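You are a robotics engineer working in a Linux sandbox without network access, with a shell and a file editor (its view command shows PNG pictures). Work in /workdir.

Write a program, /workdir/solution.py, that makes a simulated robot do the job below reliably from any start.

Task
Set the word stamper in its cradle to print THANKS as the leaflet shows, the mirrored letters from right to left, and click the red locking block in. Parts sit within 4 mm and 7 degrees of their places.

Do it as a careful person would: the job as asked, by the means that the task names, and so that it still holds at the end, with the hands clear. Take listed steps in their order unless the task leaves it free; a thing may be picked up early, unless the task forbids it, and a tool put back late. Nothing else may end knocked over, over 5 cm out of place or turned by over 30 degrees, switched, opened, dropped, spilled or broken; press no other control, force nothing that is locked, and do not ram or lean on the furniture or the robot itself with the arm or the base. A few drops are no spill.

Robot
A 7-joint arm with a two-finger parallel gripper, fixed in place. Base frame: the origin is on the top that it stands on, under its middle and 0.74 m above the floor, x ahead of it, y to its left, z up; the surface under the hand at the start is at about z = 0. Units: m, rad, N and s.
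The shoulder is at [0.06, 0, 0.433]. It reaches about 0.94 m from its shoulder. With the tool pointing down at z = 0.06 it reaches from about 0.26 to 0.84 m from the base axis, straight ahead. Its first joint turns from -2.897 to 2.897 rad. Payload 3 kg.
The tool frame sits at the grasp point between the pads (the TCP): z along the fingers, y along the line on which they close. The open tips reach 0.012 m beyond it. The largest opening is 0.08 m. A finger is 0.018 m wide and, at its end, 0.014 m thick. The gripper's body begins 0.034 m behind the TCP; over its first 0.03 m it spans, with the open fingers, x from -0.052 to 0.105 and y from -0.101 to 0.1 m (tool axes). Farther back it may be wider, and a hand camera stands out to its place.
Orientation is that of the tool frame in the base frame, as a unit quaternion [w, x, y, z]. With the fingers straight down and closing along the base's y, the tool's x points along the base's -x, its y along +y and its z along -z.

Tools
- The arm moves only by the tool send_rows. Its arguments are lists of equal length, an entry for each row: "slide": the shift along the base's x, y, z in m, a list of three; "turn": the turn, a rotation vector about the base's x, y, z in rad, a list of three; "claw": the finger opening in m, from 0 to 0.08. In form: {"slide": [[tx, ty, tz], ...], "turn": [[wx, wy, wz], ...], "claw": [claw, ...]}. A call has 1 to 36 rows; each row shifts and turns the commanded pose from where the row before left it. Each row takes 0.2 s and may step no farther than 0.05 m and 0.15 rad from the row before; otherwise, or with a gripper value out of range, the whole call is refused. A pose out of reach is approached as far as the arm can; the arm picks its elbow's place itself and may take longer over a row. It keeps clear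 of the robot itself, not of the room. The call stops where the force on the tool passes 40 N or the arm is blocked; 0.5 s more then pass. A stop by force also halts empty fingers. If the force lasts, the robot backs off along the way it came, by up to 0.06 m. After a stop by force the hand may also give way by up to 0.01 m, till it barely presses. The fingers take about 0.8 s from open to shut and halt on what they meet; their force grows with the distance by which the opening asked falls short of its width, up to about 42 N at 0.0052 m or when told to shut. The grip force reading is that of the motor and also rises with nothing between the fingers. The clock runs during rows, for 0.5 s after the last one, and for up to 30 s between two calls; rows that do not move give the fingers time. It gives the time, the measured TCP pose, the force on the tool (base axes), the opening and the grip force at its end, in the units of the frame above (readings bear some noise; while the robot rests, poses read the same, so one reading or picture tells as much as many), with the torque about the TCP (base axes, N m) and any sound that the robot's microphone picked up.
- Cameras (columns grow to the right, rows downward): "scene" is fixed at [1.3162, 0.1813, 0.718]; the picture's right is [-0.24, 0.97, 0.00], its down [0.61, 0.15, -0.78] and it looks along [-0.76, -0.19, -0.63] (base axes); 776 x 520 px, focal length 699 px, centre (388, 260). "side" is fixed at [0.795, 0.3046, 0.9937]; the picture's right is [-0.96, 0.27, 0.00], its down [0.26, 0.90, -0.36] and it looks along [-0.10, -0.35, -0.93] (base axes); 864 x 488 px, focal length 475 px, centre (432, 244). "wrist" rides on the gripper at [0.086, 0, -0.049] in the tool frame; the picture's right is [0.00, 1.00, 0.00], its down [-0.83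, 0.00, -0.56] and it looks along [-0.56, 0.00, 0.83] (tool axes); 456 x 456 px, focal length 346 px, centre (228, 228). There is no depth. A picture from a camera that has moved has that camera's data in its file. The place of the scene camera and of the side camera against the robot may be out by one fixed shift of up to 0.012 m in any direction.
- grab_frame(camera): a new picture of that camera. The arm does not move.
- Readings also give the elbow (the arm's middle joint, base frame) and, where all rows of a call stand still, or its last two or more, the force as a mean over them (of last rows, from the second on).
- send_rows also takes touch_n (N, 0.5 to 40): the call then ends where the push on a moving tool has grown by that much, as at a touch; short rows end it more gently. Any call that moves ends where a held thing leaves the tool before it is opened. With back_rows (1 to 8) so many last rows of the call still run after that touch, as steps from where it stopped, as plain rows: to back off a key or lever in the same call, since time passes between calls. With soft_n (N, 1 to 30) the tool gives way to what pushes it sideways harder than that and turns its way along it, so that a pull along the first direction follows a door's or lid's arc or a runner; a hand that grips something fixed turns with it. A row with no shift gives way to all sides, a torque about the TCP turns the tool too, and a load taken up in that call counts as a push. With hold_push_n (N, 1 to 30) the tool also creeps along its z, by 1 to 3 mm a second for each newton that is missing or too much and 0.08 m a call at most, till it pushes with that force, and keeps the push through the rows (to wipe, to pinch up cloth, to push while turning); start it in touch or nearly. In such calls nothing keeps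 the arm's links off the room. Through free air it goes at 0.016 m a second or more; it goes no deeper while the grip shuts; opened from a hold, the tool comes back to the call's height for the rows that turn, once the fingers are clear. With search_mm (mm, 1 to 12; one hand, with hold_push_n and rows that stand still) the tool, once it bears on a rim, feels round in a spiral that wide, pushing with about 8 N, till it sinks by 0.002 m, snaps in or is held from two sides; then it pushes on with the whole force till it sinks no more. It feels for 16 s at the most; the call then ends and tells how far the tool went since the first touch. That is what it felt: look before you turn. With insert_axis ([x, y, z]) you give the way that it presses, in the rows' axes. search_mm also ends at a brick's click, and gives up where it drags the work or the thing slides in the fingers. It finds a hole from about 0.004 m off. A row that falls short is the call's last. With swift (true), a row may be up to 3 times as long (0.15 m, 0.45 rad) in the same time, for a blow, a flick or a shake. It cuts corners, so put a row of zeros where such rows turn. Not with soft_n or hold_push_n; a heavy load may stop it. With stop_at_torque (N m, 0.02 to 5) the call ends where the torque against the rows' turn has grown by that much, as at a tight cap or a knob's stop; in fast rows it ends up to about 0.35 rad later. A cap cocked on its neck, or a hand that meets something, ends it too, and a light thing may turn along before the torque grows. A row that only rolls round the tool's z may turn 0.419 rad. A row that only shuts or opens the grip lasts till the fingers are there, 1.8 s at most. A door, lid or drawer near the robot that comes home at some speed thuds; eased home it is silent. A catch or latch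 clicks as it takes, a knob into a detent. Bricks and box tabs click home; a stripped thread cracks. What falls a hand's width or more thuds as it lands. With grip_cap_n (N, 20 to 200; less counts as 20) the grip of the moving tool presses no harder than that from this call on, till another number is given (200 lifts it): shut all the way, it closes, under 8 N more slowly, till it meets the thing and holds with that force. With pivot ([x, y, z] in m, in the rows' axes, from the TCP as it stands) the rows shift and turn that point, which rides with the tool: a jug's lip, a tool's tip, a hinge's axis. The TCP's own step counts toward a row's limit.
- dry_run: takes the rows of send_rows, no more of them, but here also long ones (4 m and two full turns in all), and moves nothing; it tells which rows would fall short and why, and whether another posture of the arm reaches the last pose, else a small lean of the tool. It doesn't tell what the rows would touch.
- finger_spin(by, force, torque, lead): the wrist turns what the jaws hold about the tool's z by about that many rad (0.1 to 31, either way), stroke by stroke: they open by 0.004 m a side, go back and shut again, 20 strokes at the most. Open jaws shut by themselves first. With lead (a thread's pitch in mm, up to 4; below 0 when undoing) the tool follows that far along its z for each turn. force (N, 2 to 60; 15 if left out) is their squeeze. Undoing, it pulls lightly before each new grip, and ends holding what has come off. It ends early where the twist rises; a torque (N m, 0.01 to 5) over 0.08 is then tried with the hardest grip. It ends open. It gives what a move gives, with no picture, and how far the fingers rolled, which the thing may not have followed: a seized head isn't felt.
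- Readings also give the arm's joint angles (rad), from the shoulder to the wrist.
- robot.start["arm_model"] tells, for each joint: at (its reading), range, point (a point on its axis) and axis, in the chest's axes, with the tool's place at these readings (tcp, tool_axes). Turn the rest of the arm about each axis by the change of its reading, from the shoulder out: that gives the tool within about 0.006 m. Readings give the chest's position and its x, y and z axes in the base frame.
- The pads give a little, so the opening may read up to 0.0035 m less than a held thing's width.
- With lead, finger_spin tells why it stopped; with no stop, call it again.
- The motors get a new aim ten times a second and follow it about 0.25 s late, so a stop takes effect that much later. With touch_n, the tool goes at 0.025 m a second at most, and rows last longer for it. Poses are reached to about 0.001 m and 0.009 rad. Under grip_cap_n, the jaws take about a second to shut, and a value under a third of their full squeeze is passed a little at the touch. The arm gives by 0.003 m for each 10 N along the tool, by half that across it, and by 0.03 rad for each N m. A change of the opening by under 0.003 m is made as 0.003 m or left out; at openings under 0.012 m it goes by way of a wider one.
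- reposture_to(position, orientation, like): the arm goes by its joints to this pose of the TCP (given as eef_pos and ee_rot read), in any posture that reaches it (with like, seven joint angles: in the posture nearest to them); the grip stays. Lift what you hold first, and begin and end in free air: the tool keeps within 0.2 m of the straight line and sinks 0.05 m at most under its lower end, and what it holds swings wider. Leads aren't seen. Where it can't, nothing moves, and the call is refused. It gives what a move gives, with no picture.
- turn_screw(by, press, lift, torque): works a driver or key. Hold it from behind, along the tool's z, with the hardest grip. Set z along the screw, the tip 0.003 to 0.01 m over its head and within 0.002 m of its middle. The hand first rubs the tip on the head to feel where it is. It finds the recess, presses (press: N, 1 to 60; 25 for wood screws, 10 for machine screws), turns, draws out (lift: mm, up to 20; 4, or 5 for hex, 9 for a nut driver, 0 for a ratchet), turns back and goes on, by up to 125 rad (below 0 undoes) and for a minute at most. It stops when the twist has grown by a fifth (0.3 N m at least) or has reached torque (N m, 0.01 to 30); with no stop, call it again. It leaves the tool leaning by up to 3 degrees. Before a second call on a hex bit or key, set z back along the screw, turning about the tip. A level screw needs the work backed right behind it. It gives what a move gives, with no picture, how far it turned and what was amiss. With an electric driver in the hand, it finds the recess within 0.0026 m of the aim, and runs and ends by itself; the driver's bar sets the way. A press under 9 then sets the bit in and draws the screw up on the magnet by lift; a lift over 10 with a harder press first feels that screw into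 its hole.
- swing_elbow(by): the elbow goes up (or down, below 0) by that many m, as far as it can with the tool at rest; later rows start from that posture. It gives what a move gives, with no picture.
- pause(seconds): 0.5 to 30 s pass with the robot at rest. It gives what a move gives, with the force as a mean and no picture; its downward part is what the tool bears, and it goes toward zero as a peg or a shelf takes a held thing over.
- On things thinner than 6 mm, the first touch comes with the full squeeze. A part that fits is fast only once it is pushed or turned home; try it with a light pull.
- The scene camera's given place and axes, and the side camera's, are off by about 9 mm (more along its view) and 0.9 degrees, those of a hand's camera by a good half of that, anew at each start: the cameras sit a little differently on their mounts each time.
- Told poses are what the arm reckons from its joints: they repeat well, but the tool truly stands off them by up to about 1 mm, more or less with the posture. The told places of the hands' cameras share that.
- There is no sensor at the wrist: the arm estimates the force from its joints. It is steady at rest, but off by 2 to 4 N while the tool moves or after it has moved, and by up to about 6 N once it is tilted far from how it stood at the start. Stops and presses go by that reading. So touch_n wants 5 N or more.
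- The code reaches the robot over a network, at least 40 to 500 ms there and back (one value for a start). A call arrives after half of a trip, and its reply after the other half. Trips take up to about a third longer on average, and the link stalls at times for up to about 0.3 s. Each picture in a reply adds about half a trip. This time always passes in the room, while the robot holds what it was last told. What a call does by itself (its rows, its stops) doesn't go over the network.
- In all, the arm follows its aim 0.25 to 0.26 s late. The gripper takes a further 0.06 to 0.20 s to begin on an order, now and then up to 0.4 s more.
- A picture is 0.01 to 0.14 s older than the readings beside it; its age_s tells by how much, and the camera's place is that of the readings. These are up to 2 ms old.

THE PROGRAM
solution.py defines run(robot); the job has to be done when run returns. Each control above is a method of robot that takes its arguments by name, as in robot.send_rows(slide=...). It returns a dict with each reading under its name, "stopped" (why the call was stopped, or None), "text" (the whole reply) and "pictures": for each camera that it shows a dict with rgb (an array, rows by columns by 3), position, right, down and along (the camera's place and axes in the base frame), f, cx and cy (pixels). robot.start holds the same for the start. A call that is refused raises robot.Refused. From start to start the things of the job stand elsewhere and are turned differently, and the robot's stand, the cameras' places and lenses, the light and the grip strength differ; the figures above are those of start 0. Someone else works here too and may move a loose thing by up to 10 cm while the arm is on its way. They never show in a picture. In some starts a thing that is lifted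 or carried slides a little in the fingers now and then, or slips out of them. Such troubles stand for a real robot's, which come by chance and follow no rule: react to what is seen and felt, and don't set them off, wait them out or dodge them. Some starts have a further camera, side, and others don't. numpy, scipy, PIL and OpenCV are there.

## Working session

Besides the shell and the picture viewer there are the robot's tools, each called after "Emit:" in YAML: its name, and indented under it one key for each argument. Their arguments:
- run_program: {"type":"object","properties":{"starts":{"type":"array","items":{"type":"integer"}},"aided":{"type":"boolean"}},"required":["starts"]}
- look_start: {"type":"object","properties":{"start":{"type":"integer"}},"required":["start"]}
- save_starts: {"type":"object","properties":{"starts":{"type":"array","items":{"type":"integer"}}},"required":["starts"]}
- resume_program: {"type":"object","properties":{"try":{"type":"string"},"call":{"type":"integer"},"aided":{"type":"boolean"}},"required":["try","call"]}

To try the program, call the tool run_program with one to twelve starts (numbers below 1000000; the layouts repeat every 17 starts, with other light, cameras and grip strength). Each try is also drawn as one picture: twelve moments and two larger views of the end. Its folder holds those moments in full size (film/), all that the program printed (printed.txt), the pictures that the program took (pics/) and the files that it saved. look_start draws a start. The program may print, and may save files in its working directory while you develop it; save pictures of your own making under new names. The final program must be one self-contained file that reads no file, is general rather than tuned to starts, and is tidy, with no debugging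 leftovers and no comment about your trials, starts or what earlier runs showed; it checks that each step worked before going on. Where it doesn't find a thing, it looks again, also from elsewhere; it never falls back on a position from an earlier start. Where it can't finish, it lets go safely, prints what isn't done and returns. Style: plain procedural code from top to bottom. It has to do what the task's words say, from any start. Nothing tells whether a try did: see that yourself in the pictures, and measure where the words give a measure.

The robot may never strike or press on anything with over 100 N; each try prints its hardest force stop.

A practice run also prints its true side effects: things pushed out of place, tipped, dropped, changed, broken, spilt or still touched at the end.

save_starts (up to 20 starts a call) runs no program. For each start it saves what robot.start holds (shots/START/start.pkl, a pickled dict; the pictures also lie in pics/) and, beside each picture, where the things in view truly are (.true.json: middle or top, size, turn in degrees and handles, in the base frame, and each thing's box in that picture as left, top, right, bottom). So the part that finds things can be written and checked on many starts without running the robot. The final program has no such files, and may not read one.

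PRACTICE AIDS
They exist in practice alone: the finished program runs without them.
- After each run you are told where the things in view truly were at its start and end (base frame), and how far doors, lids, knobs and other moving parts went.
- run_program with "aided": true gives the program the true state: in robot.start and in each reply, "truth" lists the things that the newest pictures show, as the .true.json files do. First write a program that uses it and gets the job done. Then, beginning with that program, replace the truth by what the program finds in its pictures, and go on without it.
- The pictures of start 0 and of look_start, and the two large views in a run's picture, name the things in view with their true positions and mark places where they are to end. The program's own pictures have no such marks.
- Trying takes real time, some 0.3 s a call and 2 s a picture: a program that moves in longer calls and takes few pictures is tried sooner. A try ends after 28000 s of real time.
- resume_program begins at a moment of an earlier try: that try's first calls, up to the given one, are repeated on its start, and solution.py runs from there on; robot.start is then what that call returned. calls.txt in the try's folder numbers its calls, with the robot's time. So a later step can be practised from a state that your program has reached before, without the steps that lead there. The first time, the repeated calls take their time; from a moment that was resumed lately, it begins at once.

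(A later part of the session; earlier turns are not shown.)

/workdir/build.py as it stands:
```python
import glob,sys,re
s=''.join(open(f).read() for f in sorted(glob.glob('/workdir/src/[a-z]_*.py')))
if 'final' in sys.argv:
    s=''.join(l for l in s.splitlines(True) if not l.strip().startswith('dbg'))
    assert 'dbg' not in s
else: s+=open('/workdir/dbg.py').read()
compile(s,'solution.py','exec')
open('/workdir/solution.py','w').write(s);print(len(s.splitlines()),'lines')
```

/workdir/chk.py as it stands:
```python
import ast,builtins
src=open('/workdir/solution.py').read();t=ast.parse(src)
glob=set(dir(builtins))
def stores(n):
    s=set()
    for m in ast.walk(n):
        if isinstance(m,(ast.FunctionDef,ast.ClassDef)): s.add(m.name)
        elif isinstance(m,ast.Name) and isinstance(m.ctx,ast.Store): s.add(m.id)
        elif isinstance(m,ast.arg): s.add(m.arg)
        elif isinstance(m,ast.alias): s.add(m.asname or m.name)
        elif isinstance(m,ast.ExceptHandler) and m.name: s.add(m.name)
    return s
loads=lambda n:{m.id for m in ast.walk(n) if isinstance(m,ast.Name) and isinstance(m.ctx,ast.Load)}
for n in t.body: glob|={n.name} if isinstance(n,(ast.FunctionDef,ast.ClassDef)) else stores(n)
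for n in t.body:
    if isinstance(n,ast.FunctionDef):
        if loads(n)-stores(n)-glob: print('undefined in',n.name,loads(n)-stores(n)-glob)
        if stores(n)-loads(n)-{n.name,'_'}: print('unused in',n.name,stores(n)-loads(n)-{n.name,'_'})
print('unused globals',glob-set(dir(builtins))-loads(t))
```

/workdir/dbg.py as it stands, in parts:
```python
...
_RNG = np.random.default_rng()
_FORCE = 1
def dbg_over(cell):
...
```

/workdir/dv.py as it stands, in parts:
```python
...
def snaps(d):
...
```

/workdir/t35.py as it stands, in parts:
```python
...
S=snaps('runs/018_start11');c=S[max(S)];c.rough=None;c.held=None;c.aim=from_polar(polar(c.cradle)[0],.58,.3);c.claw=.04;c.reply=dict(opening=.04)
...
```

```bash
cd /workdir; cat src/f_job.py
```

```text
# ---------------------------------------------------------------- looking

def snap(cell):
    reply = cell.robot.grab_frame(camera="wrist")
    dbg_truth(cell, reply)
    return prepare(reply["pictures"]["wrist"], cell.reply["opening"], cell.tint)


def viewpoint(cell, point, way, turn=0.0, slant=0.0):
    """The tool pose from which the camera sees a point from that far, slanting away from straight down by slant."""
    tool = flat(0, 0, polar(shifted(*point))[0] + turn) @ rigid((0, 0.598 - slant, 0)) @ DOWN
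    eye = tool @ cell.mount
    return shifted(*(point - eye[:3, 2] * way - eye[:3, 3])) @ tool


def survey(cell):
    """Finds the cradle and the leaflet from high up, starting where the room's camera points."""
    scene = cell.robot.start["pictures"]["scene"]
    position, along = np.array(scene["position"]), np.array(scene["along"])
    bearing = polar(shifted(*(position - along * position[2] / along[2])))[0]
    move(cell, raised(cell.aim, max(0.0, 0.42 - cell.aim[2, 3])), 0.025)
    pics, cradle, leaflet = [], None, None
    for side, radius, way in ((0, 0.55, 0.6), (0, 0.4, 0.45), (0, 0.7, 0.45), (-0.2, 0.55, 0.6), (0.2, 0.55, 0.6),
                              (-0.4, 0.5, 0.6), (0.4, 0.5, 0.6)):
        goal = viewpoint(cell, from_polar(bearing + side, radius, 0)[:3, 3], way, slant=0.1 + 0.15 * (radius > 0.6))
        follow(cell, route(cell.aim, goal, 0.36) + [goal] * 2)
        pics.append(snap(cell))
        cell.tint = pics[0].tint
        if cradle is None:
            cradle = find_cradle(pics[-1], cell.mount)
            bearing = bearing if cradle is None else polar(cradle)[0]
        if cradle is not None and len(pics) >= 3:
            leaflet = find_leaflet(pics, cell.mount, cradle)
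        if leaflet is not None:
            cell.cradle, cell.leaflet = cradle @ flat(0, 0, np.pi * (cradle[:3, 0] @ leaflet[:3, 0] < 0)), leaflet
            return pics
    raise Trouble("the cradle and the leaflet were not found")


def measure_camera(cell, pics):
    """Looks at the cradle from all round to learn where the camera really sits on the hand."""
    views = list(pics)
    for aside, way, turn, slant in ((0, 0.24, 0, 0.0), (0.06, 0.24, 0, 0.6), (-0.06, 0.24, 0, 0.6), (0, 0.16, 0, 0.6),
                                    (0, 0.2, 90, 0.3), (0, 0.22, 180, 0.45), (0.05, 0.24, 180, 0.7), (0, 0.16, 180, 0.6)):
        if travel(cell, viewpoint(cell, apply(cell.cradle, (0, aside, 0.015)), way, turn * DEG, slant)):
            views.append(snap(cell))
    first_guess = cell.cradle
    for rough in (True, False, False):
        sightings = [(pic.tool, sight_cradle(pic, cell.mount, cell.cradle, rough)) for pic in views]
        sightings = [sighting for sighting in sightings if sighting[1] is not None]
        if len(sightings) < 5:
            raise Trouble("the cradle could not be measured")
        cell.mount, cell.cradle, misfit = calibrate(sightings, first_guess)
    dbg('mount', v6(inv(CAMERA) @ cell.mount), 'cradle', v6(cell.cradle), len(sightings), misfit * 1000)
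    leaflet = find_leaflet(pics, cell.mount, cell.cradle)
    cell.leaflet, cell.overviews = cell.leaflet if leaflet is None else leaflet, pics
    for pic in views:
        take_stock(cell, pic)


def look_at(cell, point, way, turns=(0, 180, 90, -90), slants=(0.15, 0.35, 0.6, -0.1)):
    """A picture of a point from that far, from the first of these sides that the hand gets to; else None."""
    for slant, turn in itertools.product(slants, turns):
        if travel(cell, viewpoint(cell, point, way, turn * DEG, slant)):
            return snap(cell)
    return None


def views_round(cell, place, way):
    """Pictures of a place from above, and from all sides that the hand gets to."""
    sides = [((turn, turn + 35, turn - 35), (0.7, 0.5)) for turn in (0, -90, 90, 180)]
    for turns, slants in [((0, 90, -90, 180), (0.1, 0.25))] + sides:
        pic = look_at(cell, place, way, turns, slants)
        if pic:
            yield pic


def note_lump(cell, name, pics, frame, space):
    """Gives True where the pictures show a lump like this block in that space, and notes its rough pose."""
    pose = find_lump(pics, cell.mount, name, frame, space, standing(cell, [name])) if len(pics) > 2 else None
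    if pose is not None:
        cell.poses[name], cell.rough = pose, name
    return pose is not None


def examine(cell, name, place):
    """Looks closely at a place from all sides. Gives True where the thing is found there, standing or fallen over."""
    pics, views = [], []
    for pic in views_round(cell, place, 0.17):
        seen, strays = take_stock(cell, pic)
        if name in seen or any(np.linalg.norm(cell.poses[other][:3, 3] - place) < 0.015 for other in seen):
            return name in seen
        pics.append(pic)
        views += [(pic, patch) for where, patch in strays if np.linalg.norm(where - place) < 0.025][:1]
    pose = find_fallen(views, cell.mount, name, standing(cell, [name])) if name in GLYPHS and len(views) > 1 else None
    if pose is not None:
        cell.poses[name] = pose
    return pose is not None or name != "channel" and note_lump(cell, name, pics, flat(*place[:2], 0), box(35, 35, (1, 60)))


def examine_stamper(cell, name):
    """Gives True where a block is found on or against the stamper."""
    pics = list(views_round(cell, apply(cell.cradle, (0, 0, 0.035)), 0.23))
    for pic in pics:
        take_stock(cell, pic)
    return note_lump(cell, name, pics, cell.cradle, box(105, 60, (1, 100)))


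def search(cell, name):
    """Looks for a loose thing, first round where it last was, then all over the bench, and closely at what may be it."""
    views = []
    if name in cell.poses:
        last = cell.poses[name][:3, 3]
        views += [(last, 0.3, (0, 180)), (last, 0.3, (90, 180)), (last, 0.42, (0,))]
    views += [(from_polar(polar(cell.cradle)[0] + side, radius, 0)[:3, 3], 0.42, (0,)) for side, radius in (
        (0, 0.3), (-0.35, 0.5), (-0.25, 0.75), (0, 0.75), (0.25, 0.75), (0.35, 0.5), (0, 0.55), (0.7, 0.35), (-0.7, 0.35))]
    examined = []
    for view in views:
        pic = look_at(cell, *view)
        seen, strays = take_stock(cell, pic) if pic else ((), [])
        dbg('search', name, view[0], seen, [place for place, _ in strays])
        if name in seen:
            return True
        for place in sorted((place for place, _ in strays), key=lambda place: np.linalg.norm(place - view[0]))[:3]:
            known = examined + [pose[:3, 3] for other, pose in cell.poses.items() if other != name]
            if all(np.linalg.norm(place - other) > 0.018 for other in known):
                examined.append(place)
                if examine(cell, name, place):
                    return True
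    return False


def title(name):
    return f"letter {name}" if name in GLYPHS else {"lock": "locking block", "channel": "channel"}[name]


def track(cell, pics, name, doubt):
    """Whether the pictures show a loose thing within doubt of where it was; if so, its pose is brought up to date."""
    pose = cell.poses[name]
    spans, cover = spans_for(pics[-1], cell.mount, pose, min(doubt, 2.5 * MM)), standing(cell, [name])
    pose, found = best_of(refine(pics, cell.mount, MODELS[name], pose @ shifted(x), spans, cover=cover)
                          for x in ((-doubt, 0, doubt) if doubt > 2.5 * MM else (0,)))
    dbg('track', name, round(found, 2), v6(inv(cell.poses[name]) @ pose))
    if found > 0.5:
        cell.poses[name] = pose
    return found > 0.5


def measure_hold(cell, pic):
    """Finds whether the held thing has slid between the fingers. Gives False where its edges aren't found."""
    axes, before = pic.tool[:3, :3], pic.tool @ cell.in_hand
    firm = np.array([0.3 * MM, 0.3 * MM, 0.3 * MM, 0.002, 0.002, 0.002])
    loose = np.array([2 * MM, 0.3 * MM, 4 * MM, 0.002, 0.08, 0.002])
    pose, found = refine([pic], cell.mount, cell.looks, before, (2, 2), firm, axes)
    dbg('hold', cell.held, round(found, 2), v6(inv(pic.tool) @ pose @ inv(cell.in_hand)))
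    if found < 0.8:
        guesses = [pic.tool @ rigid((0, pitch, 0), (0, 0, z * MM)) @ cell.in_hand
                   for z, pitch in itertools.product((-4, -2, 0, 2, 4, 6, 8), (-0.12, 0, 0.12))]
        pose, better = best_of(refine([pic], cell.mount, cell.looks, guess, (4, 3, 2, 2), loose, axes) for guess in guesses)
        dbg('   slid?', round(better, 2), v6(inv(pic.tool) @ pose @ inv(cell.in_hand)))
        if better > max(found + 0.12, 0.45):
            cell.in_hand, found = inv(pic.tool) @ pose, better
    return found > 0.33


def measure_cradle(cell, pic):
    """Brings the cradle's pose up to date. Gives False where it isn't seen in its place."""
    cover = [solids(cell.poses[name], bulk(name)) for name in cell.seated]
    cover += [solids(pic.tool @ cell.in_hand, bulk(cell.held))] if cell.held else []
    slack = np.array([2 * MM, 2 * MM, 0.05 * MM, 0.001, 0.001, 0.01])
    pose, found = refine([pic], cell.mount, CRADLE, cell.cradle, (6, 4, 3, 2, 2), slack, cover=joined(cover))
    dbg('seat cradle', round(found, 2), v6(inv(cell.cradle) @ pose))
    if found > 0.45:
        cell.cradle = pose
    return found > 0.45


def measure_channel(cell, pic):
    """Brings the poses of the seated channel and all in it up to date. Gives False where it isn't in its place."""
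    cover = [standing(cell, cell.poses.keys() - (cell.seated - {"channel"}))]
    cover = joined(cover + ([solids(pic.tool @ cell.in_hand, bulk(cell.held))] if cell.held else []))
    before, seat = cell.poses["channel"], seat_of(cell, "channel")
    local = inv(seat) @ before
    end_in_view = in_view(pic, cell.mount, apply(before, corners(box((-84, -78), 14, (44, 44)))), cover)
    slack = np.array([(3 if end_in_view else 0.1) * MM, 3 * MM, 0.5 * MM, 0.004, 0.002, 0.03])
    fits = []
    for guess in [flat(*local[:2, 3], heading(local))] + [shifted(x * MM) for x in (0, -1.5, 1.5, -3, 3)] * end_in_view:
        if best_of(fits)[1] < 0.75:
            fits.append(refine([pic], cell.mount, CHANNEL, seat @ guess, (6, 4, 3, 2, 2), slack, seat[:3, :3], cover))
    pose, found = best_of(fits)
    dbg('seat channel', round(found, 2), end_in_view, v6(inv(before) @ pose))
    for name in cell.seated if found > 0.45 else ():
        cell.poses[name] = pose @ inv(before) @ cell.poses[name]
    return found > 0.45


def in_its_seat(cell, pic, name):
    """Whether a picture from above shows a thing in its place, the right way round."""
    seat = seat_of(cell, name)
    if name == "channel":
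        pose, right = cell.poses[name], shows_red(pic, cell.mount, cell.poses[name], RED_END)
    elif name == "lock":
        pose, right = seat, shows_red(pic, cell.mount, seat, box(5, 8, (11.5, 11.5)))
    else:
        score, read, pose = read_face(pic, cell.mount, seat @ GLYPH_FACE, 5, GLYPHS)
        right = read == name and score > 0.65
        dbg('   check', name, read, round(score, 2), v6(inv(seat) @ pose)[:2])
    dbg('   seated', name, right, v6(inv(seat) @ pose)) if name not in WORD else 0
    return right and distance(pose, seat) < 3.6 * MM and angle_between(pose, seat) < 6 * DEG


def review(cell):
    """Looks the stamper over. What isn't seen in its seat, from any of three sides, no longer counts as seated."""
    set_claw(cell, 0.08)
    doubtful = set(cell.seated)
    for turns in ((180, 0), (0, 90), (90, -90)):
        pic = look_at(cell, apply(cell.cradle, (0, 0, 0.05)), 0.19, turns) if doubtful else None
        if pic and measure_cradle(cell, pic) and measure_channel(cell, pic):
            doubtful = {name for name in doubtful if not in_its_seat(cell, pic, name)}
    dbg('NOT SEATED', doubtful) if doubtful else 0
    cell.seated &= set(itertools.takewhile(lambda name: name not in doubtful, ORDER))


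# ---------------------------------------------------------------- choosing grips

GRIP_HEIGHT = 24.5 * MM
LOCK_WIDER_THAN = 22.65 * MM


def seat_of(cell, name):
    """The pose in which a thing is to end."""
    if name == "channel":
        return cell.cradle @ shifted(z=SLOT[0, 2])
    along = 59 - 20.05 * WORD.index(name) if name in WORD else -60.1
    return cell.poses["channel"] @ shifted(along * MM, 0, TROUGH[0, 2] - body(name)[0, 2])


def fitting_turns(cell, name):
    """The turns after which a thing fits as well. The lock's top and foot look alike till it has been tried."""
    return alike(name) if name != "lock" else HALF_TURNS[:2] if cell.lock_tried else HALF_TURNS


def upright(cell, name, pose):
    return any((pose @ turn)[2, 2] > 0.9 for turn in fitting_turns(cell, name))


def closing_frames(name, pose):
    """Frames in a thing's body, with y along a line on which the fingers can close on it and z up; and its width."""
    low, high = body(name)
    for axis, side in itertools.product([1] if name == "channel" else range(3), (-1, 1)):
        across = side * pose[:3, axis]
        if abs(across[2]) < 0.6:
            level = np.cross(across, UP) / np.linalg.norm(across[:2])
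            axes = np.stack([level, across, np.cross(level, across)], 1)
            yield rigid(axes, apply(pose, (low + high) / 2)), high[axis] - low[axis]


def free_opening(tool, width, others):
    """The opening with which the hand can come in to this grip untouched, or None."""
    for spare, room in ((14, 4), (8, 2), (5, 0.5)):
        if all(clearance(backed(tool, way), width + spare * MM, others) > room * MM for way in (0, 0.02, 0.045, 0.07)):
            return width + spare * MM
    return None


def awkwardness(tool):
    arm = posture(tool)
    if arm is None:
        return np.inf
    twist, bend, roll = abs(arm.joints[4]), arm.joints[5], abs(arm.joints[6] + WRIST_MIDDLE)
    return 0.3 * twist + 2 * max(0, 0.15 - bend) + 0.1 * roll + max(0, roll - 2.2) + max(0, 1 - arm.spare / 0.02)


def direct_grips(cell, name, pose):
    """Grips from which a thing that stands upright can go straight to its seat: cost, pose, tool pose and width."""
    if name == "channel":
        grips = [(abs(x) / 30 + abs(lean) / 30, flat(x * MM, 0, turn, 0.04) @ rigid((0, lean * DEG, 0)) @ DOWN)
                 for x in (0, 15, -15, 30, -30) for turn in (0, np.pi) for lean in (0, 10, -10, 20, -20)]
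    else:
        point = shifted(-(2.5 if name in WORD else 4) * MM, 0, GRIP_HEIGHT + body(name)[0, 2])
        seen_from_free_side = in_reach(seat_of(cell, name) @ point @ DOWN)
        grips = [(0, point @ flat(0, 0, 0 if seen_from_free_side else np.pi) @ DOWN)]
    for same, (cost, grip) in itertools.product(fitting_turns(cell, name), grips):
        if (pose @ same)[2, 2] > 0.9:
            cost += awkwardness(pose @ same @ grip) + awkwardness(seat_of(cell, name) @ grip)
            yield cost, pose @ same, pose @ same @ grip, 2 * body(name)[1, 1], None


def spots(cell, name):
    """Free places on the bench, well within reach, the roomiest first."""
    others, found = standing(cell, [name]), []
    for side, radius in itertools.product(np.arange(-0.4, 0.41, 0.05), np.arange(0.5, 0.72, 0.03)):
        spot = from_polar(polar(cell.cradle)[0] + side, radius, 0) @ inv(DOWN)
< truncated lines 296-369 >
...n.grip, plan.width + 2 * MM, others)
                and gap(solids(goals[k], bulk(name)), others) > 8 * MM
                and (not look_ahead or any(plans(cell, name, goals[k], places, False)))):
            return goals[k]
    return None


# ---------------------------------------------------------------- handling

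def approach(cell, options):
    """Takes the hand up to the first of these plans' grips that it gets to. Gives that plan, or None."""
    failed = []
    for plan in options:
        tool = plan.pose @ plan.grip
        if all(angle_between(tool, other) > 0.15 for other in failed):
            dbg('plan', next(k for k, v in cell.poses.items() if distance(v, plan.pose) < 1e-6), 'perched' if plan.width is None else '', polar(tool).round(2), plan.opening, plan.goal is not None and polar(plan.goal @ plan.grip).round(2))
            set_claw(cell, plan.opening)
            if travel(cell, backed(tool, 0.07)) and arm_can(cell, straight(cell.aim, tool)):
                return plan
            failed.append(tool)
        if len(failed) == 8:
            break
    return None


def pick(cell, name):
    """Takes a thing up. Gives the plan that goes with the grip, or None where it has to be tried afresh."""
    plan = approach(cell, plans(cell, name, cell.poses[name], spots(cell, name)[:8]))
    if plan is None:
        drag_out(cell, name)
    pic = snap(cell)
    if name not in take_stock(cell, pic)[0]:
        if name not in cell.poses or not track(cell, [pic], name, 4 * MM):
            raise Lost
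        if name in WORD and plan.goal is None and read_face(pic, cell.mount, cell.poses[name] @ GLYPH_FACE, 1, [name])[0] < 0.65:
            raise Lost
    pose = cell.poses[name] = nearest_like(name, cell.poses[name], plan.pose)
    if distance(pose, plan.pose) > 12 * MM or angle_between(pose, plan.pose) > 15 * DEG:
        return None
    others = standing(cell, [name])
    if min(clearance(backed(pose @ plan.grip, way), plan.opening, others) for way in (0, 0.03)) < 0:
        return None
    line_up(cell, backed(pose @ plan.grip, 0.032), (1.5, 1.5, 1.5))
    close_up = snap(cell)
    if not track(cell, [close_up], name, 2 * MM):
        move(cell, backed(cell.aim, 0.04))
        raise Lost
    track(cell, [pic, close_up], name, 1 * MM)
    return plan if grip(cell, name, plan) else None


def grip(cell, name, plan):
    """Goes in, shuts the hand, and lifts the thing a little if it feels as wide as it should. Gives True if so."""
    pose = cell.poses[name]
    touched = not move(cell, pose @ plan.grip, 0.005, touch_n=9)
    if not touched:
        set_claw(cell, 0.0)
    width = cell.reply["opening"]
    dbg('grip', name, width, cell.reply["grasp_force"], cell.reply["wrist_force"], v6(inv(pose @ plan.grip) @ cell.tool))
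    missed = touched or (not -3.5 * MM < width - plan.width < 1.5 * MM if plan.width else width < 12 * MM)
    rolled = (name == "lock" and not plan.shifts and plan.width > 0.02
              and (abs(plan.grip[1, 1]) > 0.7) != (width > LOCK_WIDER_THAN))
    if missed or rolled:
        dbg('NO GRIP', missed, rolled, width)
        set_claw(cell, plan.opening)
        move(cell, backed(cell.aim, 0.06))
        if missed:
            raise Lost
        cell.poses[name], cell.lock_tried = pose @ QUARTER_ROLL, False
        return False
    offset = (inv(cell.tool) @ pose @ plan.grip)[:3, 3] * [1, 0, 1]
    learn_hold(cell, name, shifted(*offset) @ inv(plan.grip))
    move(cell, raised(cell.aim, 0.02), 0.008)
    dbg_drop(cell)
    return True


def learn_hold(cell, name, in_hand):
    """Notes how the thing that was just gripped lies and looks in the hand.

    The jaws hold all things in their middle, so each grip tells where the camera sees that middle.
    """
    pic = snap(cell)
    slack = np.array([0.3 * MM, 0.8 * MM, 0.3 * MM, 0.002, 0.002, 0.01])
    guesses = [in_hand, squared(name, in_hand, np.eye(3)[1])]
    fits = [refine([pic], cell.mount, MODELS[name], pic.tool @ guess, (4, 3, 2, 2), slack, pic.tool[:3, :3]) for guess in guesses]
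    in_hand, (pose, found) = max(zip(guesses, fits), key=lambda entry: entry[1][1])
    if found > 0.5:
        cell.jaws_middle.append((inv(pic.tool) @ pose @ inv(in_hand))[1, 3])
    dbg('learn', name, [round(fit[1], 2) for fit in fits], np.array(cell.jaws_middle[-1:]) / MM)
    cell.held, cell.in_hand = name, shifted(y=np.median(cell.jaws_middle or [0])) @ in_hand
    cell.looks = likeness(pic, cell.mount, name, pic.tool @ cell.in_hand)


def let_go(cell):
    """Opens the hand a little and draws it back along the fingers."""
    cell.poses[cell.held] = cell.tool @ cell.in_hand
    cell.held = None
    set_claw(cell, cell.reply["opening"] + 12 * MM)
    move(cell, backed(cell.aim, 0.02), 0.008)
    move(cell, backed(cell.aim, 0.05))


def put_down(cell, goal):
    """Sets the held thing down on the bench in this pose. Gives False where the hand doesn't get there."""
    name = cell.held
    if not travel(cell, raised(goal @ inv(cell.in_hand), 0.03)):
        return False
    measure_hold(cell, snap(cell))
    tool = resting(name, goal) @ inv(cell.in_hand)
    if clearance(tool, cell.reply["opening"], standing(cell, [name])) < 0:
        tool = resting(name, cell.aim @ cell.in_hand) @ inv(cell.in_hand)
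    if move(cell, raised(tool, 7 * MM), 0.004, touch_n=8):
        move(cell, raised(tool, -1 * MM), 0.0015, touch_n=6)
    let_go(cell)
    cell.poses[name] = settled(name, cell.poses[name])
    return True


def put_aside(cell):
    """Sets the held thing down as it stands, on the best free place; failing that, on what is under it."""
    name = cell.held
    pose = cell.tool @ cell.in_hand
    plan = SimpleNamespace(grip=inv(cell.in_hand), width=cell.reply["opening"])
    stance = settled(name, inv(flat(*pose[:2, 3], heading(cell.tool))) @ pose)
    places = spots(cell, name)
    for look_ahead in (True, False):
        goal = free_goal(cell, name, plan, stance, places[:8] if look_ahead else places, look_ahead)
        if goal is not None and put_down(cell, goal):
            return
    move(cell, resting(name, cell.aim @ cell.in_hand) @ inv(cell.in_hand), 0.005, touch_n=6)
    let_go(cell)


# Ways into the seats: how far a thing's leading lower corner is from its seated place, along and across the stamper,
# and how high over the rim (mm); then the thing's roll and pitch about that corner (degrees). The channel and the lock
# go in edge first and are levelled against the walls; a letter comes down apart from its neighbour and slides up to it.
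WAYS_IN = {
    "channel": [(-2.5, 1.6, 2.5, 14, 3.5), (-2.5, 1.6, -4.5, 14, 3.5), (1.8, 1.6, -4.5, 14, 3.5), (1.8, 1.2, -4.5, 14, 0),
                (0.6, 0, -4.5, 14, 0), (0.6, -0.9, -4.5, 0, 0), (0.2, -0.2, -8, 0, 0), (0, 0, -16, 0, 0)],
    "lock": [(0.2, 1, 2.5, 10, 0), (0.2, 1, -2.8, 10, 0), (0.2, -0.8, -2.8, 10, 0), (0.2, -0.8, -2.8, 0, 0), (0.2, 0, -8, 0, 0)],
    **dict.fromkeys(WORD, [(-4.5, 0, 2.5, 0, 0), (-4.5, 0, -8, 0, 0), (0.8, 0, -8, 0, 0)])}
RETRIES = {"channel": [(1.5, 0), (-1.5, 0), (0, -1), (0, 1), (3, 0), (-3, 0)],
           "lock": [(1, 0), (0.5, -0.7), (2, 0), (0.5, 0.7), (-0.8, 0)],
           **dict.fromkeys(WORD, [(0, 0), (-1, 0.9), (-1, -0.9)])}


def rim_height(name):
    return np.ptp((SLOT if name == "channel" else TROUGH)[:, 2])


def tool_at(cell, along, across, height, roll=0.0, pitch=0.0):
    """The tool's pose for the held thing at a point of its way in."""
    low, high = MODELS[cell.held].parts[0]
    corner = np.array([high[0], low[1], low[2]])
    place = corner + np.array([along, across, height]) * MM + rim_height(cell.held) * UP
    tilt = rigid((0, pitch * DEG, 0), place) @ rigid((roll * DEG, 0, 0))
    return seat_of(cell, cell.held) @ tilt @ shifted(*-corner) @ inv(cell.in_hand)


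def off_seat(cell):
    """How far the held thing is from its seat, along the seat's axes."""
    return (inv(seat_of(cell, cell.held)) @ cell.tool @ cell.in_hand)[:3, 3]


def in_sight(cell):
    """Measures the held thing and its seat in one picture. Gives False where either isn't as expected.

    A held channel hides most of the cradle, so the cradle's last known pose may have to do.
    """
    pic = snap(cell)
    if not measure_hold(cell, pic):
        return False
    if cell.held == "channel":
        measure_cradle(cell, pic)
    return cell.held == "channel" or measure_channel(cell, pic)


def enter(cell, way):
    """Takes the held thing along a way in and down to the floor of its seat. Gives True where it gets there."""
    stops = [tool_at(cell, *point) for point in way]
    line_up(cell, stops[0], (0.6, 0.45, 1.0))
    follow(cell, [pose for a, b in zip(stops, stops[1:]) for pose in straight(a, b, 1.6 * MM, 0.03) + [b]], touch_n=12)
    dbg('down', cell.reply["stopped"] is None, v6(inv(seat_of(cell, cell.held)) @ cell.tool @ cell.in_hand), cell.reply["wrist_force"])
    if off_seat(cell)[2] > rim_height(cell.held) / 2:
        return False
    move(cell, raised(cell.aim, -off_seat(cell)[2] - 0.8 * MM), 0.001, touch_n=7)
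    dbg('home', cell.reply["stopped"] is None, v6(inv(seat_of(cell, cell.held)) @ cell.tool @ cell.in_hand), cell.reply["wrist_force"])
    return off_seat(cell)[2] < 3 * MM


def lift_out(cell):
    """Takes the held thing up from its seat; a block first goes back from its neighbour, which it would drag along."""
    for back in () if cell.held == "channel" else (2.2 * MM, 1.5 * MM):
        if off_seat(cell)[0] > -3.5 * MM:
            move(cell, shifted(*seat_of(cell, cell.held)[:3, 0] * -(back + off_seat(cell)[0])) @ cell.aim, 0.0012, touch_n=8)
    move(cell, raised(cell.aim, rim_height(cell.held) + 0.03 - off_seat(cell)[2]), 0.004)


def insert(cell):
    """Puts the held thing in its seat by sight, with its aim shifted a little at each retry. Gives True where it is in."""
    apart = 0 if cell.held == "channel" else -4.5
    dbg_over(cell)
    for along, across in [(0, 0)] + RETRIES[cell.held]:
        if not (travel(cell, tool_at(cell, apart, 0, 30)) and in_sight(cell)):
            return False
        if move(cell, tool_at(cell, apart, 0, 5), 0.004, touch_n=8) and in_sight(cell):
            if enter(cell, np.array(WAYS_IN[cell.held]) + (along, across, 0, 0, 0)):
                return True
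        lift_out(cell)
    return False


def press_home(cell):
    """Pushes straight down, a little harder each time, and eases off. Gives True where the lock was heard to take."""
    start = cell.tool
    for _ in range(14):
        if clicked(cell) or cell.reply["wrist_force"][2] > 31:
            break
        drift = (start - cell.tool)[:2, 3] * 0.7
        move(cell, shifted(*drift, -1.5 * MM) @ cell.aim, 0.001, touch_n=30)
        dbg('press', v6(inv(start) @ cell.tool), cell.reply["wrist_force"])
    move(cell, raised(start, cell.tool[2, 3] - start[2, 3]), 0.002, touch_n=30)
    return clicked(cell)


def clicked(cell):
    return any("snap" in sound or "click" in sound for sound in cell.sounds)


def drag_out(cell, name):
    """Moves a thing that lies askew or hemmed in to a free place, where it has to be found anew."""
    plan = approach(cell, rough_plans(cell, name, cell.poses[name]))
    if plan is None:
        raise Trouble(f"the hand finds no way to the {title(name)}")
    line_up(cell, backed(plan.pose @ plan.grip, 0.035), (1.5, 1.5, 1.5))
    cell.rough = None
    grip(cell, name, plan)
    put_aside(cell)
    raise Lost


def recover(cell, name):
    """Finds a thing that isn't where it was thought to be, and sees what it may have knocked."""
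    move(cell, raised(cell.aim, max(0.0, 0.16 - cell.aim[2, 3])), 0.02)
    set_claw(cell, 0.08)
    block = name != "channel"
    over_stamper = name in cell.poses and gap(solids(cell.poses[name], bulk(name)), solids(cell.cradle, CRADLE.parts)) < 0.05
    if not (block and over_stamper and examine_stamper(cell, name) or search(cell, name)
            or block and examine_stamper(cell, name)):
        raise Trouble(f"the {title(name)} was not found")
    if cell.rough == name:
        drag_out(cell, name)
    review(cell)


def set_in_place(cell, name):
    """One go at a thing: to its seat if it can go straight there, else to a place and stance from which it can."""
    plan = pick(cell, name)
    if plan is None or plan.goal is not None and put_down(cell, plan.goal):
        return
    cell.sounds.clear()
    if plan.goal is not None:
        put_aside(cell)
    elif not insert(cell):
        put_aside(cell)
        review(cell)
    elif name == "lock" and not press_home(cell):
        lift_out(cell)
        put_aside(cell)
        cell.poses[name], cell.lock_tried = cell.poses[name] @ HALF_TURNS[3], True
        review(cell)
        dbg('NO CLICK')
    else:
        let_go(cell)
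        cell.seated.add(name)
        cell.locked = name == "lock"
        review(cell)


def next_thing(cell):
    """The first thing that is not in its seat; but before it, what hasn't been found or lies in the stamper out of turn."""
    to_do = [name for name in ORDER if name not in cell.seated]
    in_the_way = [name for name in to_do[1:] if name in cell.poses and cell.poses[name][2, 3] > 0.03]
    return ([name for name in to_do if name not in cell.poses] + in_the_way[::-1] + to_do)[0]


def assemble(cell):
    """Works on one thing after the other, till the lock has clicked in."""
    lost = None
    for _ in range(120):
        name = lost or next_thing(cell)
        try:
            if lost or name not in cell.poses:
                recover(cell, name)
            else:
                set_in_place(cell, name)
            lost = None
        except Lost:
            dbg('LOST', name)
            lost = name
        if cell.locked:
            if len(cell.seated) < len(ORDER):
                raise Trouble("the locked stamper doesn't look as it should")
            return
    raise Trouble("there were too many mishaps")


def withdraw(cell):
    """Sets down what the hand still holds and takes the hand up, clear of the work."""
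    try:
        if cell.held:
            put_aside(cell)
    except Lost:
        pass
    move(cell, raised(cell.aim, max(0.0, 0.2 - cell.aim[2, 3])), 0.02)


def run(robot):
    cell = SimpleNamespace(robot=robot, claw=0.08, mount=CAMERA, tint=None, cradle=None, leaflet=None, overviews=[],
                           poses={}, seated=set(), sounds=[], held=None, in_hand=None, looks=None, jaws_middle=[],
                           lock_tried=False, locked=False, rough=None)
    note(cell, robot.start)
    cell.aim = cell.tool
    try:
        measure_camera(cell, survey(cell))
        assemble(cell)
        print("Done: the stamper is set to print", WORD, "and the locking block has clicked in.")
    except (Trouble, robot.Refused) as why:
        print(f"Not done, since {why}. Not in place:", ", ".join(title(name) for name in ORDER if name not in cell.seated))
    withdraw(cell)
    dbg('END', cell.reply["time"])
```

```bash
cd /workdir; sed -n 290,372p src/f_job.py; cat t35.py; cat lg.sh; cat ed.py
```

```text
def spots(cell, name):
    """Free places on the bench, well within reach, the roomiest first."""
    others, found = standing(cell, [name]), []
    for side, radius in itertools.product(np.arange(-0.4, 0.41, 0.05), np.arange(0.5, 0.72, 0.03)):
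        spot = from_polar(polar(cell.cradle)[0] + side, radius, 0) @ inv(DOWN)
        ring = apply(spot, [[(0.07 * np.cos(a), 0.07 * np.sin(a), 0) for a in np.arange(0, 6.2, 0.3)]])
        green = np.any([sample(pic.redness, project(pic, cell.mount, ring), 1.0) < 0.2 for pic in cell.overviews], 0)
        room = gap(solids(spot, [box(1, 1, (0, 30))]), others)
        if green.mean() > 0.85 and room > 0.045:
            found.append((min(room, 0.11) - 0.1 * abs(radius - 0.6) - 0.04 * distance(spot, cell.poses[name]), spot))
    return [spot for _, spot in sorted(found, key=lambda entry: -entry[0])]


def tipping_grips(cell, name, pose):
    """Grips with which a block can be tipped on to its foot, or on to a side if it stands on its head."""
    for (frame, width), (lean, tip) in itertools.product(closing_frames(name, pose), ((48, -80), (-32, 80))):
        quarter = frame @ rigid((0, np.sign(tip) * np.pi / 2, 0)) @ inv(frame) @ pose
        if upright(cell, name, quarter) or pose[2, 2] < -0.9:
            tool = backed(raised(frame, 1 * MM) @ rigid((0, lean * DEG, 0)) @ DOWN, 12 * MM)
            tipped = resting(name, rigid((0, tip * DEG, 0)) @ inv(frame) @ pose)
            yield awkwardness(tool) + 0.5 * (lean < 0), pose, tool, width, tipped


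def shifting_grips(cell, name, pose):
    """Grips with which a thing that is hard to get at can be moved to a free place, to rest there as it does now."""
    if name == "channel":
        offsets, depths, rolls = (0, 20, -20, 40, -40), [3], (0, 12, -12, 20, -20, 26, -26, 32, -32)
    else:
        offsets, depths, rolls = (0, 5, -5), (8, 11, 15), [0]
    for (frame, width), offset, depth, roll, lean in itertools.product(
            closing_frames(name, pose), offsets, depths, np.array(rolls) * DEG, np.arange(-40, 51, 10) * DEG):
        tool = backed(frame @ rigid((roll, 0, 0), (offset * MM, 0, 0)) @ rigid((0, lean, 0)) @ DOWN, depth * MM)
        cost = awkwardness(tool) + 2 * abs(lean) + 8 * abs(roll) + abs(offset / max(offsets)) + depth / 5
        stance = settled(name, inv(flat(*frame[:2, 3], heading(frame))) @ pose) if cost < np.inf else None
        yield cost, pose, tool, width * np.cos(roll) + 14 * MM * abs(np.sin(roll)), stance


def rough_plans(cell, name, pose):
    """Grips, best first, that close on a thing from any side and let the jaws square it up."""
    others, middle, grips = standing(cell, [name]), apply(pose, body(name).mean(0)), []
    for turn, lean, offset, depth in itertools.product(
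            np.arange(0, 360, 15) * DEG, np.array([0, 20, 35, 50, -20, -35]) * DEG, (0, 3, -3, 6, -6), range(4, 20, 3)):
        frame = rigid(turn * UP, middle)
        tool = backed(frame @ rigid((0, lean, 0), (offset * MM, 0, 0)) @ DOWN, depth * MM)
        across = np.abs(frame[:3, 1] @ pose[:3, :3])
        width = 38 * MM if cell.rough == name else across @ np.ptp(body(name), axis=0)
        cost = 3 * np.arccos(min(1, across.max())) + 2 * abs(lean) + abs(offset) / 3 + depth / 4
        if width < 0.066:
            grips.append((cost + awkwardness(tool), tool, width))
    for room, (cost, tool, width) in itertools.product((1.5 * MM, -0.5 * MM), sorted(grips, key=lambda entry: entry[0])):
        opening = cost < np.inf and clearance(tool, 18 * MM, others) > room and free_opening(tool, width, others)
        if opening:
            yield SimpleNamespace(pose=pose, grip=inv(pose) @ tool, opening=opening, width=None, goal=None, shifts=True)


def plans(cell, name, pose, places, may_shift=True):
    """The workable next moves for a thing, best first: the grip on it, the opening, its width, and where it goes."""
    others, rest = standing(cell, [name]), settled(name, pose)
    on_bench = distance(pose, rest) < 3 * MM and angle_between(pose, rest) < 6 * DEG
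    for kind in [direct_grips if upright(cell, name, pose) else tipping_grips] * int(on_bench) + [shifting_grips] * may_shift:
        for cost, start, tool, width, stance in sorted(kind(cell, name, pose), key=lambda option: option[0]):
            opening = free_opening(tool, width, others) if cost < np.inf else None
            if opening is None:
                continue
            plan = SimpleNamespace(pose=start, grip=inv(start) @ tool, opening=opening, width=width, goal=None,
                                   shifts=kind is shifting_grips)
            if stance is not None:
                plan.goal = free_goal(cell, name, plan, stance, places, plan.shifts)
            if stance is None or plan.goal is not None:
                yield plan


def free_goal(cell, name, plan, stance, places, look_ahead):
    """Where on the bench a thing can best be set down in this stance, or None."""
    others = standing(cell, [name])
    goals = [spot @ flat(0, 0, turn * np.pi / 2) @ stance for spot in places for turn in range(4)]
    costs = [awkwardness(goal @ plan.grip) + 0.01 * rank for rank, goal in enumerate(goals)]
    for k in np.argsort(costs):
        if (costs[k] < np.inf and free_opening(goals[k] @ plan.grip, plan.width + 2 * MM, others)
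                and gap(solids(goals[k], bulk(name)), others) > 8 * MM
                and (not look_ahead or any(plans(cell, name, goals[k], places, False)))):
            return goals[k]
from dv import *
exec(open('src/f_job.py').read())
S=snaps('runs/018_start11');c=S[max(S)];c.rough=None;c.held=None;c.aim=from_polar(polar(c.cradle)[0],.58,.3);c.claw=.04;c.reply=dict(opening=.04)
for p in itertools.islice(rough_plans(c,'T',c.poses['T']),0,9,4):
    r=clear_route(c,backed(p.pose@p.grip,.07));print(r and len(r))
for d in sorted(glob.glob('runs/01[468]*')):
    S=snaps(d);c=S[12];c.poses={};c.held=None;c.seated=set()
    for n in range(1,12):
        if S[n].time>=S[12].time or S[n].poses: break
        take_stock(c,pic_of(S[n]))
    T={tname(t['name']):t for n in range(1,12) for t in S[n].truth}
    print(d,n,set(MODELS)-set(c.poses),max((round(np.linalg.norm(v[:2,3]-T[k]['centre'][:2])*1000,1),k) for k,v in c.poses.items() if k!='channel'))
#!/bin/bash
# brief log of runs: only what is out of the ordinary
for d in "$@"; do echo "== $d"; python - $d ${N:-25} <<'P'
import sys,re
out=[];seq=''
for l in open(sys.argv[1]+'/log.txt'):
    w=l.split(); k=w[1] if len(w)>1 else ''
    if k=='FORCED': seq+=' <F>'; continue
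    if k=='DROP': seq+=' <DROP>'
    if k=='LOST' and seq.endswith('<DROP>'): continue
    if k=='plan' and w[3]=='perched': seq+=' '+w[2][:2]+'^'; continue
    if k=='plan':
        seq+=' '+w[2][:2]+('!' if l.strip().endswith('False') else '~'); continue
    if k in('line','->','elbow','grip','press','mount','check','slid?','search','fallen','learn','leaflet','DROP','untwist') or 'changed by as' in l or 'thud' in l: continue
    if k in('seat','track') and float(w[3])>=0.55: continue
    if k=='hold' : 
        continue
    if k in('down','home') and w[2]=='True' or k=='seated' and w[3]=='True' or k=='LOST' and out and 'DROP' in out[-1]: continue
    if k=='sound': seq+=' <'+w[-1]+'>'; continue
    if 'NO CLICK' in l: seq+=' <noclick>'; continue
    if 'NO GRIP False True' in l: seq+=' <rolled>'; continue
    if k=='DROP': seq+=' <DROP>'; l=l.split(']')[0]+']'+' '.join(l.split(']')[1].split()[:6])
    out.append(re.sub(r' +',' ',l.strip())[:130])
print(seq); print('\n'.join(out[:int(sys.argv[2])]))
P
done
def sub(f,a,b,n=1):
    f='/workdir/src/'+f
    s=open(f).read(); assert s.count(a)>=1,(f,a); assert n==0 or s.count(a)==n,(f,a,s.count(a)); open(f,'w').write(s.replace(a,b))
def cut(f,a,b,new):
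    f='/workdir/src/'+f
    s=open(f).read(); i=s.index(a); j=s.index(b,i) if b else len(s); open(f,'w').write(s[:i]+new+s[j:])
B,C,D,M,J='b_shapes.py','c_vision.py','d_find.py','e_motion.py','f_job.py'
```

```bash
cd /workdir; cat dv.py | head -60; python - <<'E'
import re
s=open('t35.py').read()
s=s.replace("if S[n].time>=S[12].time or S[n].poses: break","if S[n].poses: break")
s=s.replace("""S=snaps('runs/018_start11');c=S[max(S)]""","""S=snaps('runs/018_start11');c=S[max(S)]""")
open('t35.py','w').write(s)
E
time python t35.py
```

```text
import glob,json,pickle,sys,time
def dbg(*a): print(*a)
for _f in sorted(glob.glob('/workdir/src/[a-e]_*.py')): exec(compile(open(_f).read(),_f,'exec'))
from mont import mont
np.set_printoptions(precision=2,suppress=True,linewidth=170)
def load(f,opening=0.08,tint=None):
    d=json.load(open(f.replace('.png','.json'))); d['rgb']=cv2.imread(f)[:,:,::-1].copy(); p=prepare(d,opening,tint); p.file=f; p.rgb=d['rgb']; return p
def v6(T): return np.r_[T[:3,3]*1000,rotvec(T)/DEG]
def draw(pic,mount,items,z=2,cover=None):
    im=cv2.resize(np.uint8(pic.rgb[:,:,::-1]),None,fx=z,fy=z,interpolation=cv2.INTER_CUBIC)
    for model,pose in items:
        eye=(pic.tool@mount)[:3,3];P=apply(pose,model.points)[::2]
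        ok=~hidden(P,eye,solids(pose,model.walls))
        for u in project(pic,mount,P[ok]):
            if np.abs(u).max()<2000: cv2.circle(im,tuple((((u+.5)*z-.5)*16).astype(int)),10,(255,0,255),-1,cv2.LINE_AA,4)
    return im
def tpose(t):
    c=t['centre'];return flat(c[0],c[1],t['yaw']*DEG)

def loadrun(d):
    F=sorted(glob.glob(d+'/pics/*wrist.png'))[1:];t=load(F[0]).tint
    return [load(f,tint=t) for f in F]
def tname(n): return 'lock' if 'locking' in n else 'channel' if 'channel' in n else n.split()[1].upper() if n.startswith('letter') else None
def tthing(t):
    n=tname(t['name']);o=tpose(t)
    return o@(rigid((0,np.pi/2,0),(0,0,.008)) if n=='lock' else shifted(.004) if n=='channel' else shifted(z=.0128))
def snaps(d):
    S=[json.loads(l) for l in open(d+'/snaps.jsonl')];F=sorted(glob.glob(d+'/pics/*wrist.png'),key=lambda f:int(f.split('/')[-1].split('_')[0]));F=F[len(F)-len(S):]
    t=load(F[0]).tint;out={}
    for s,f in zip(S,F):
        c=SimpleNamespace(**s);c.mount=np.array(c.mount);c.tint=t;c.file=f;c.seated=set(c.seated);c.poses={k:np.array(v) for k,v in c.poses.items()}
        for k in ('cradle','leaflet','in_hand'):
            if getattr(c,k) is not None: setattr(c,k,np.array(getattr(c,k)))
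        out[s['n']]=c
    return out
def pic_of(c): return load(c.file,c.opening,c.tint)
def bgr(p): return np.ascontiguousarray(p.rgb[:,:,::-1])
51
51
51
runs/014_start10 11 set() (np.float64(3.3), 'lock')
runs/014_start11 11 set() (np.float64(2.7), 'S')
runs/014_start5 11 set() (np.float64(2.0), 'E')
runs/014_start6 11 set() (np.float64(2.5), 'T')
runs/014_start7 11 set() (np.float64(2.7), 'R')
runs/014_start8 11 set() (np.float64(2.0), 'A')
runs/016_start0 11 set() (np.float64(4.8), 'lock')
runs/016_start12 11 set() (np.float64(2.5), 'H')
runs/016_start14 11 set() (np.float64(2.2), 'K')
runs/016_start16 11 set() (np.float64(1.7), 'lock')
runs/016_start2 11 set() (np.float64(1.3), 'lock')
runs/016_start3 11 set() (np.float64(1.5), 'N')
runs/018_start11 11 set() (np.float64(2.9), 'S')
runs/018_start14 11 set() (np.float64(2.1), 'S')
runs/018_start2 11 set() (np.float64(1.3), 'lock')
runs/018_start9 11 set() (np.float64(1.8), 'lock')
real	1m18.948s
user	1m18.186s
sys	0m1.451s
```

```bash
cd /workdir; ls runs | sed 's/.*start//' | sort -n | uniq -c | tr '\n' ' '; sed -i 's/^_FORCE = 1/_FORCE = 0/' dbg.py; python build.py; python chk.py
```

```text
      2 0       1 1       8 2       7 3       3 4       3 5       1 6       2 7       2 8       2 9       2 10       3 11       1 12       1 13       3 14       1 16 1687 lines
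unused in blobs {'count'}
unused in shifting_grips {'cell'}
unused in dbg_drop {'cell'}
unused globals {'run', 'time', '_LOG'}
```

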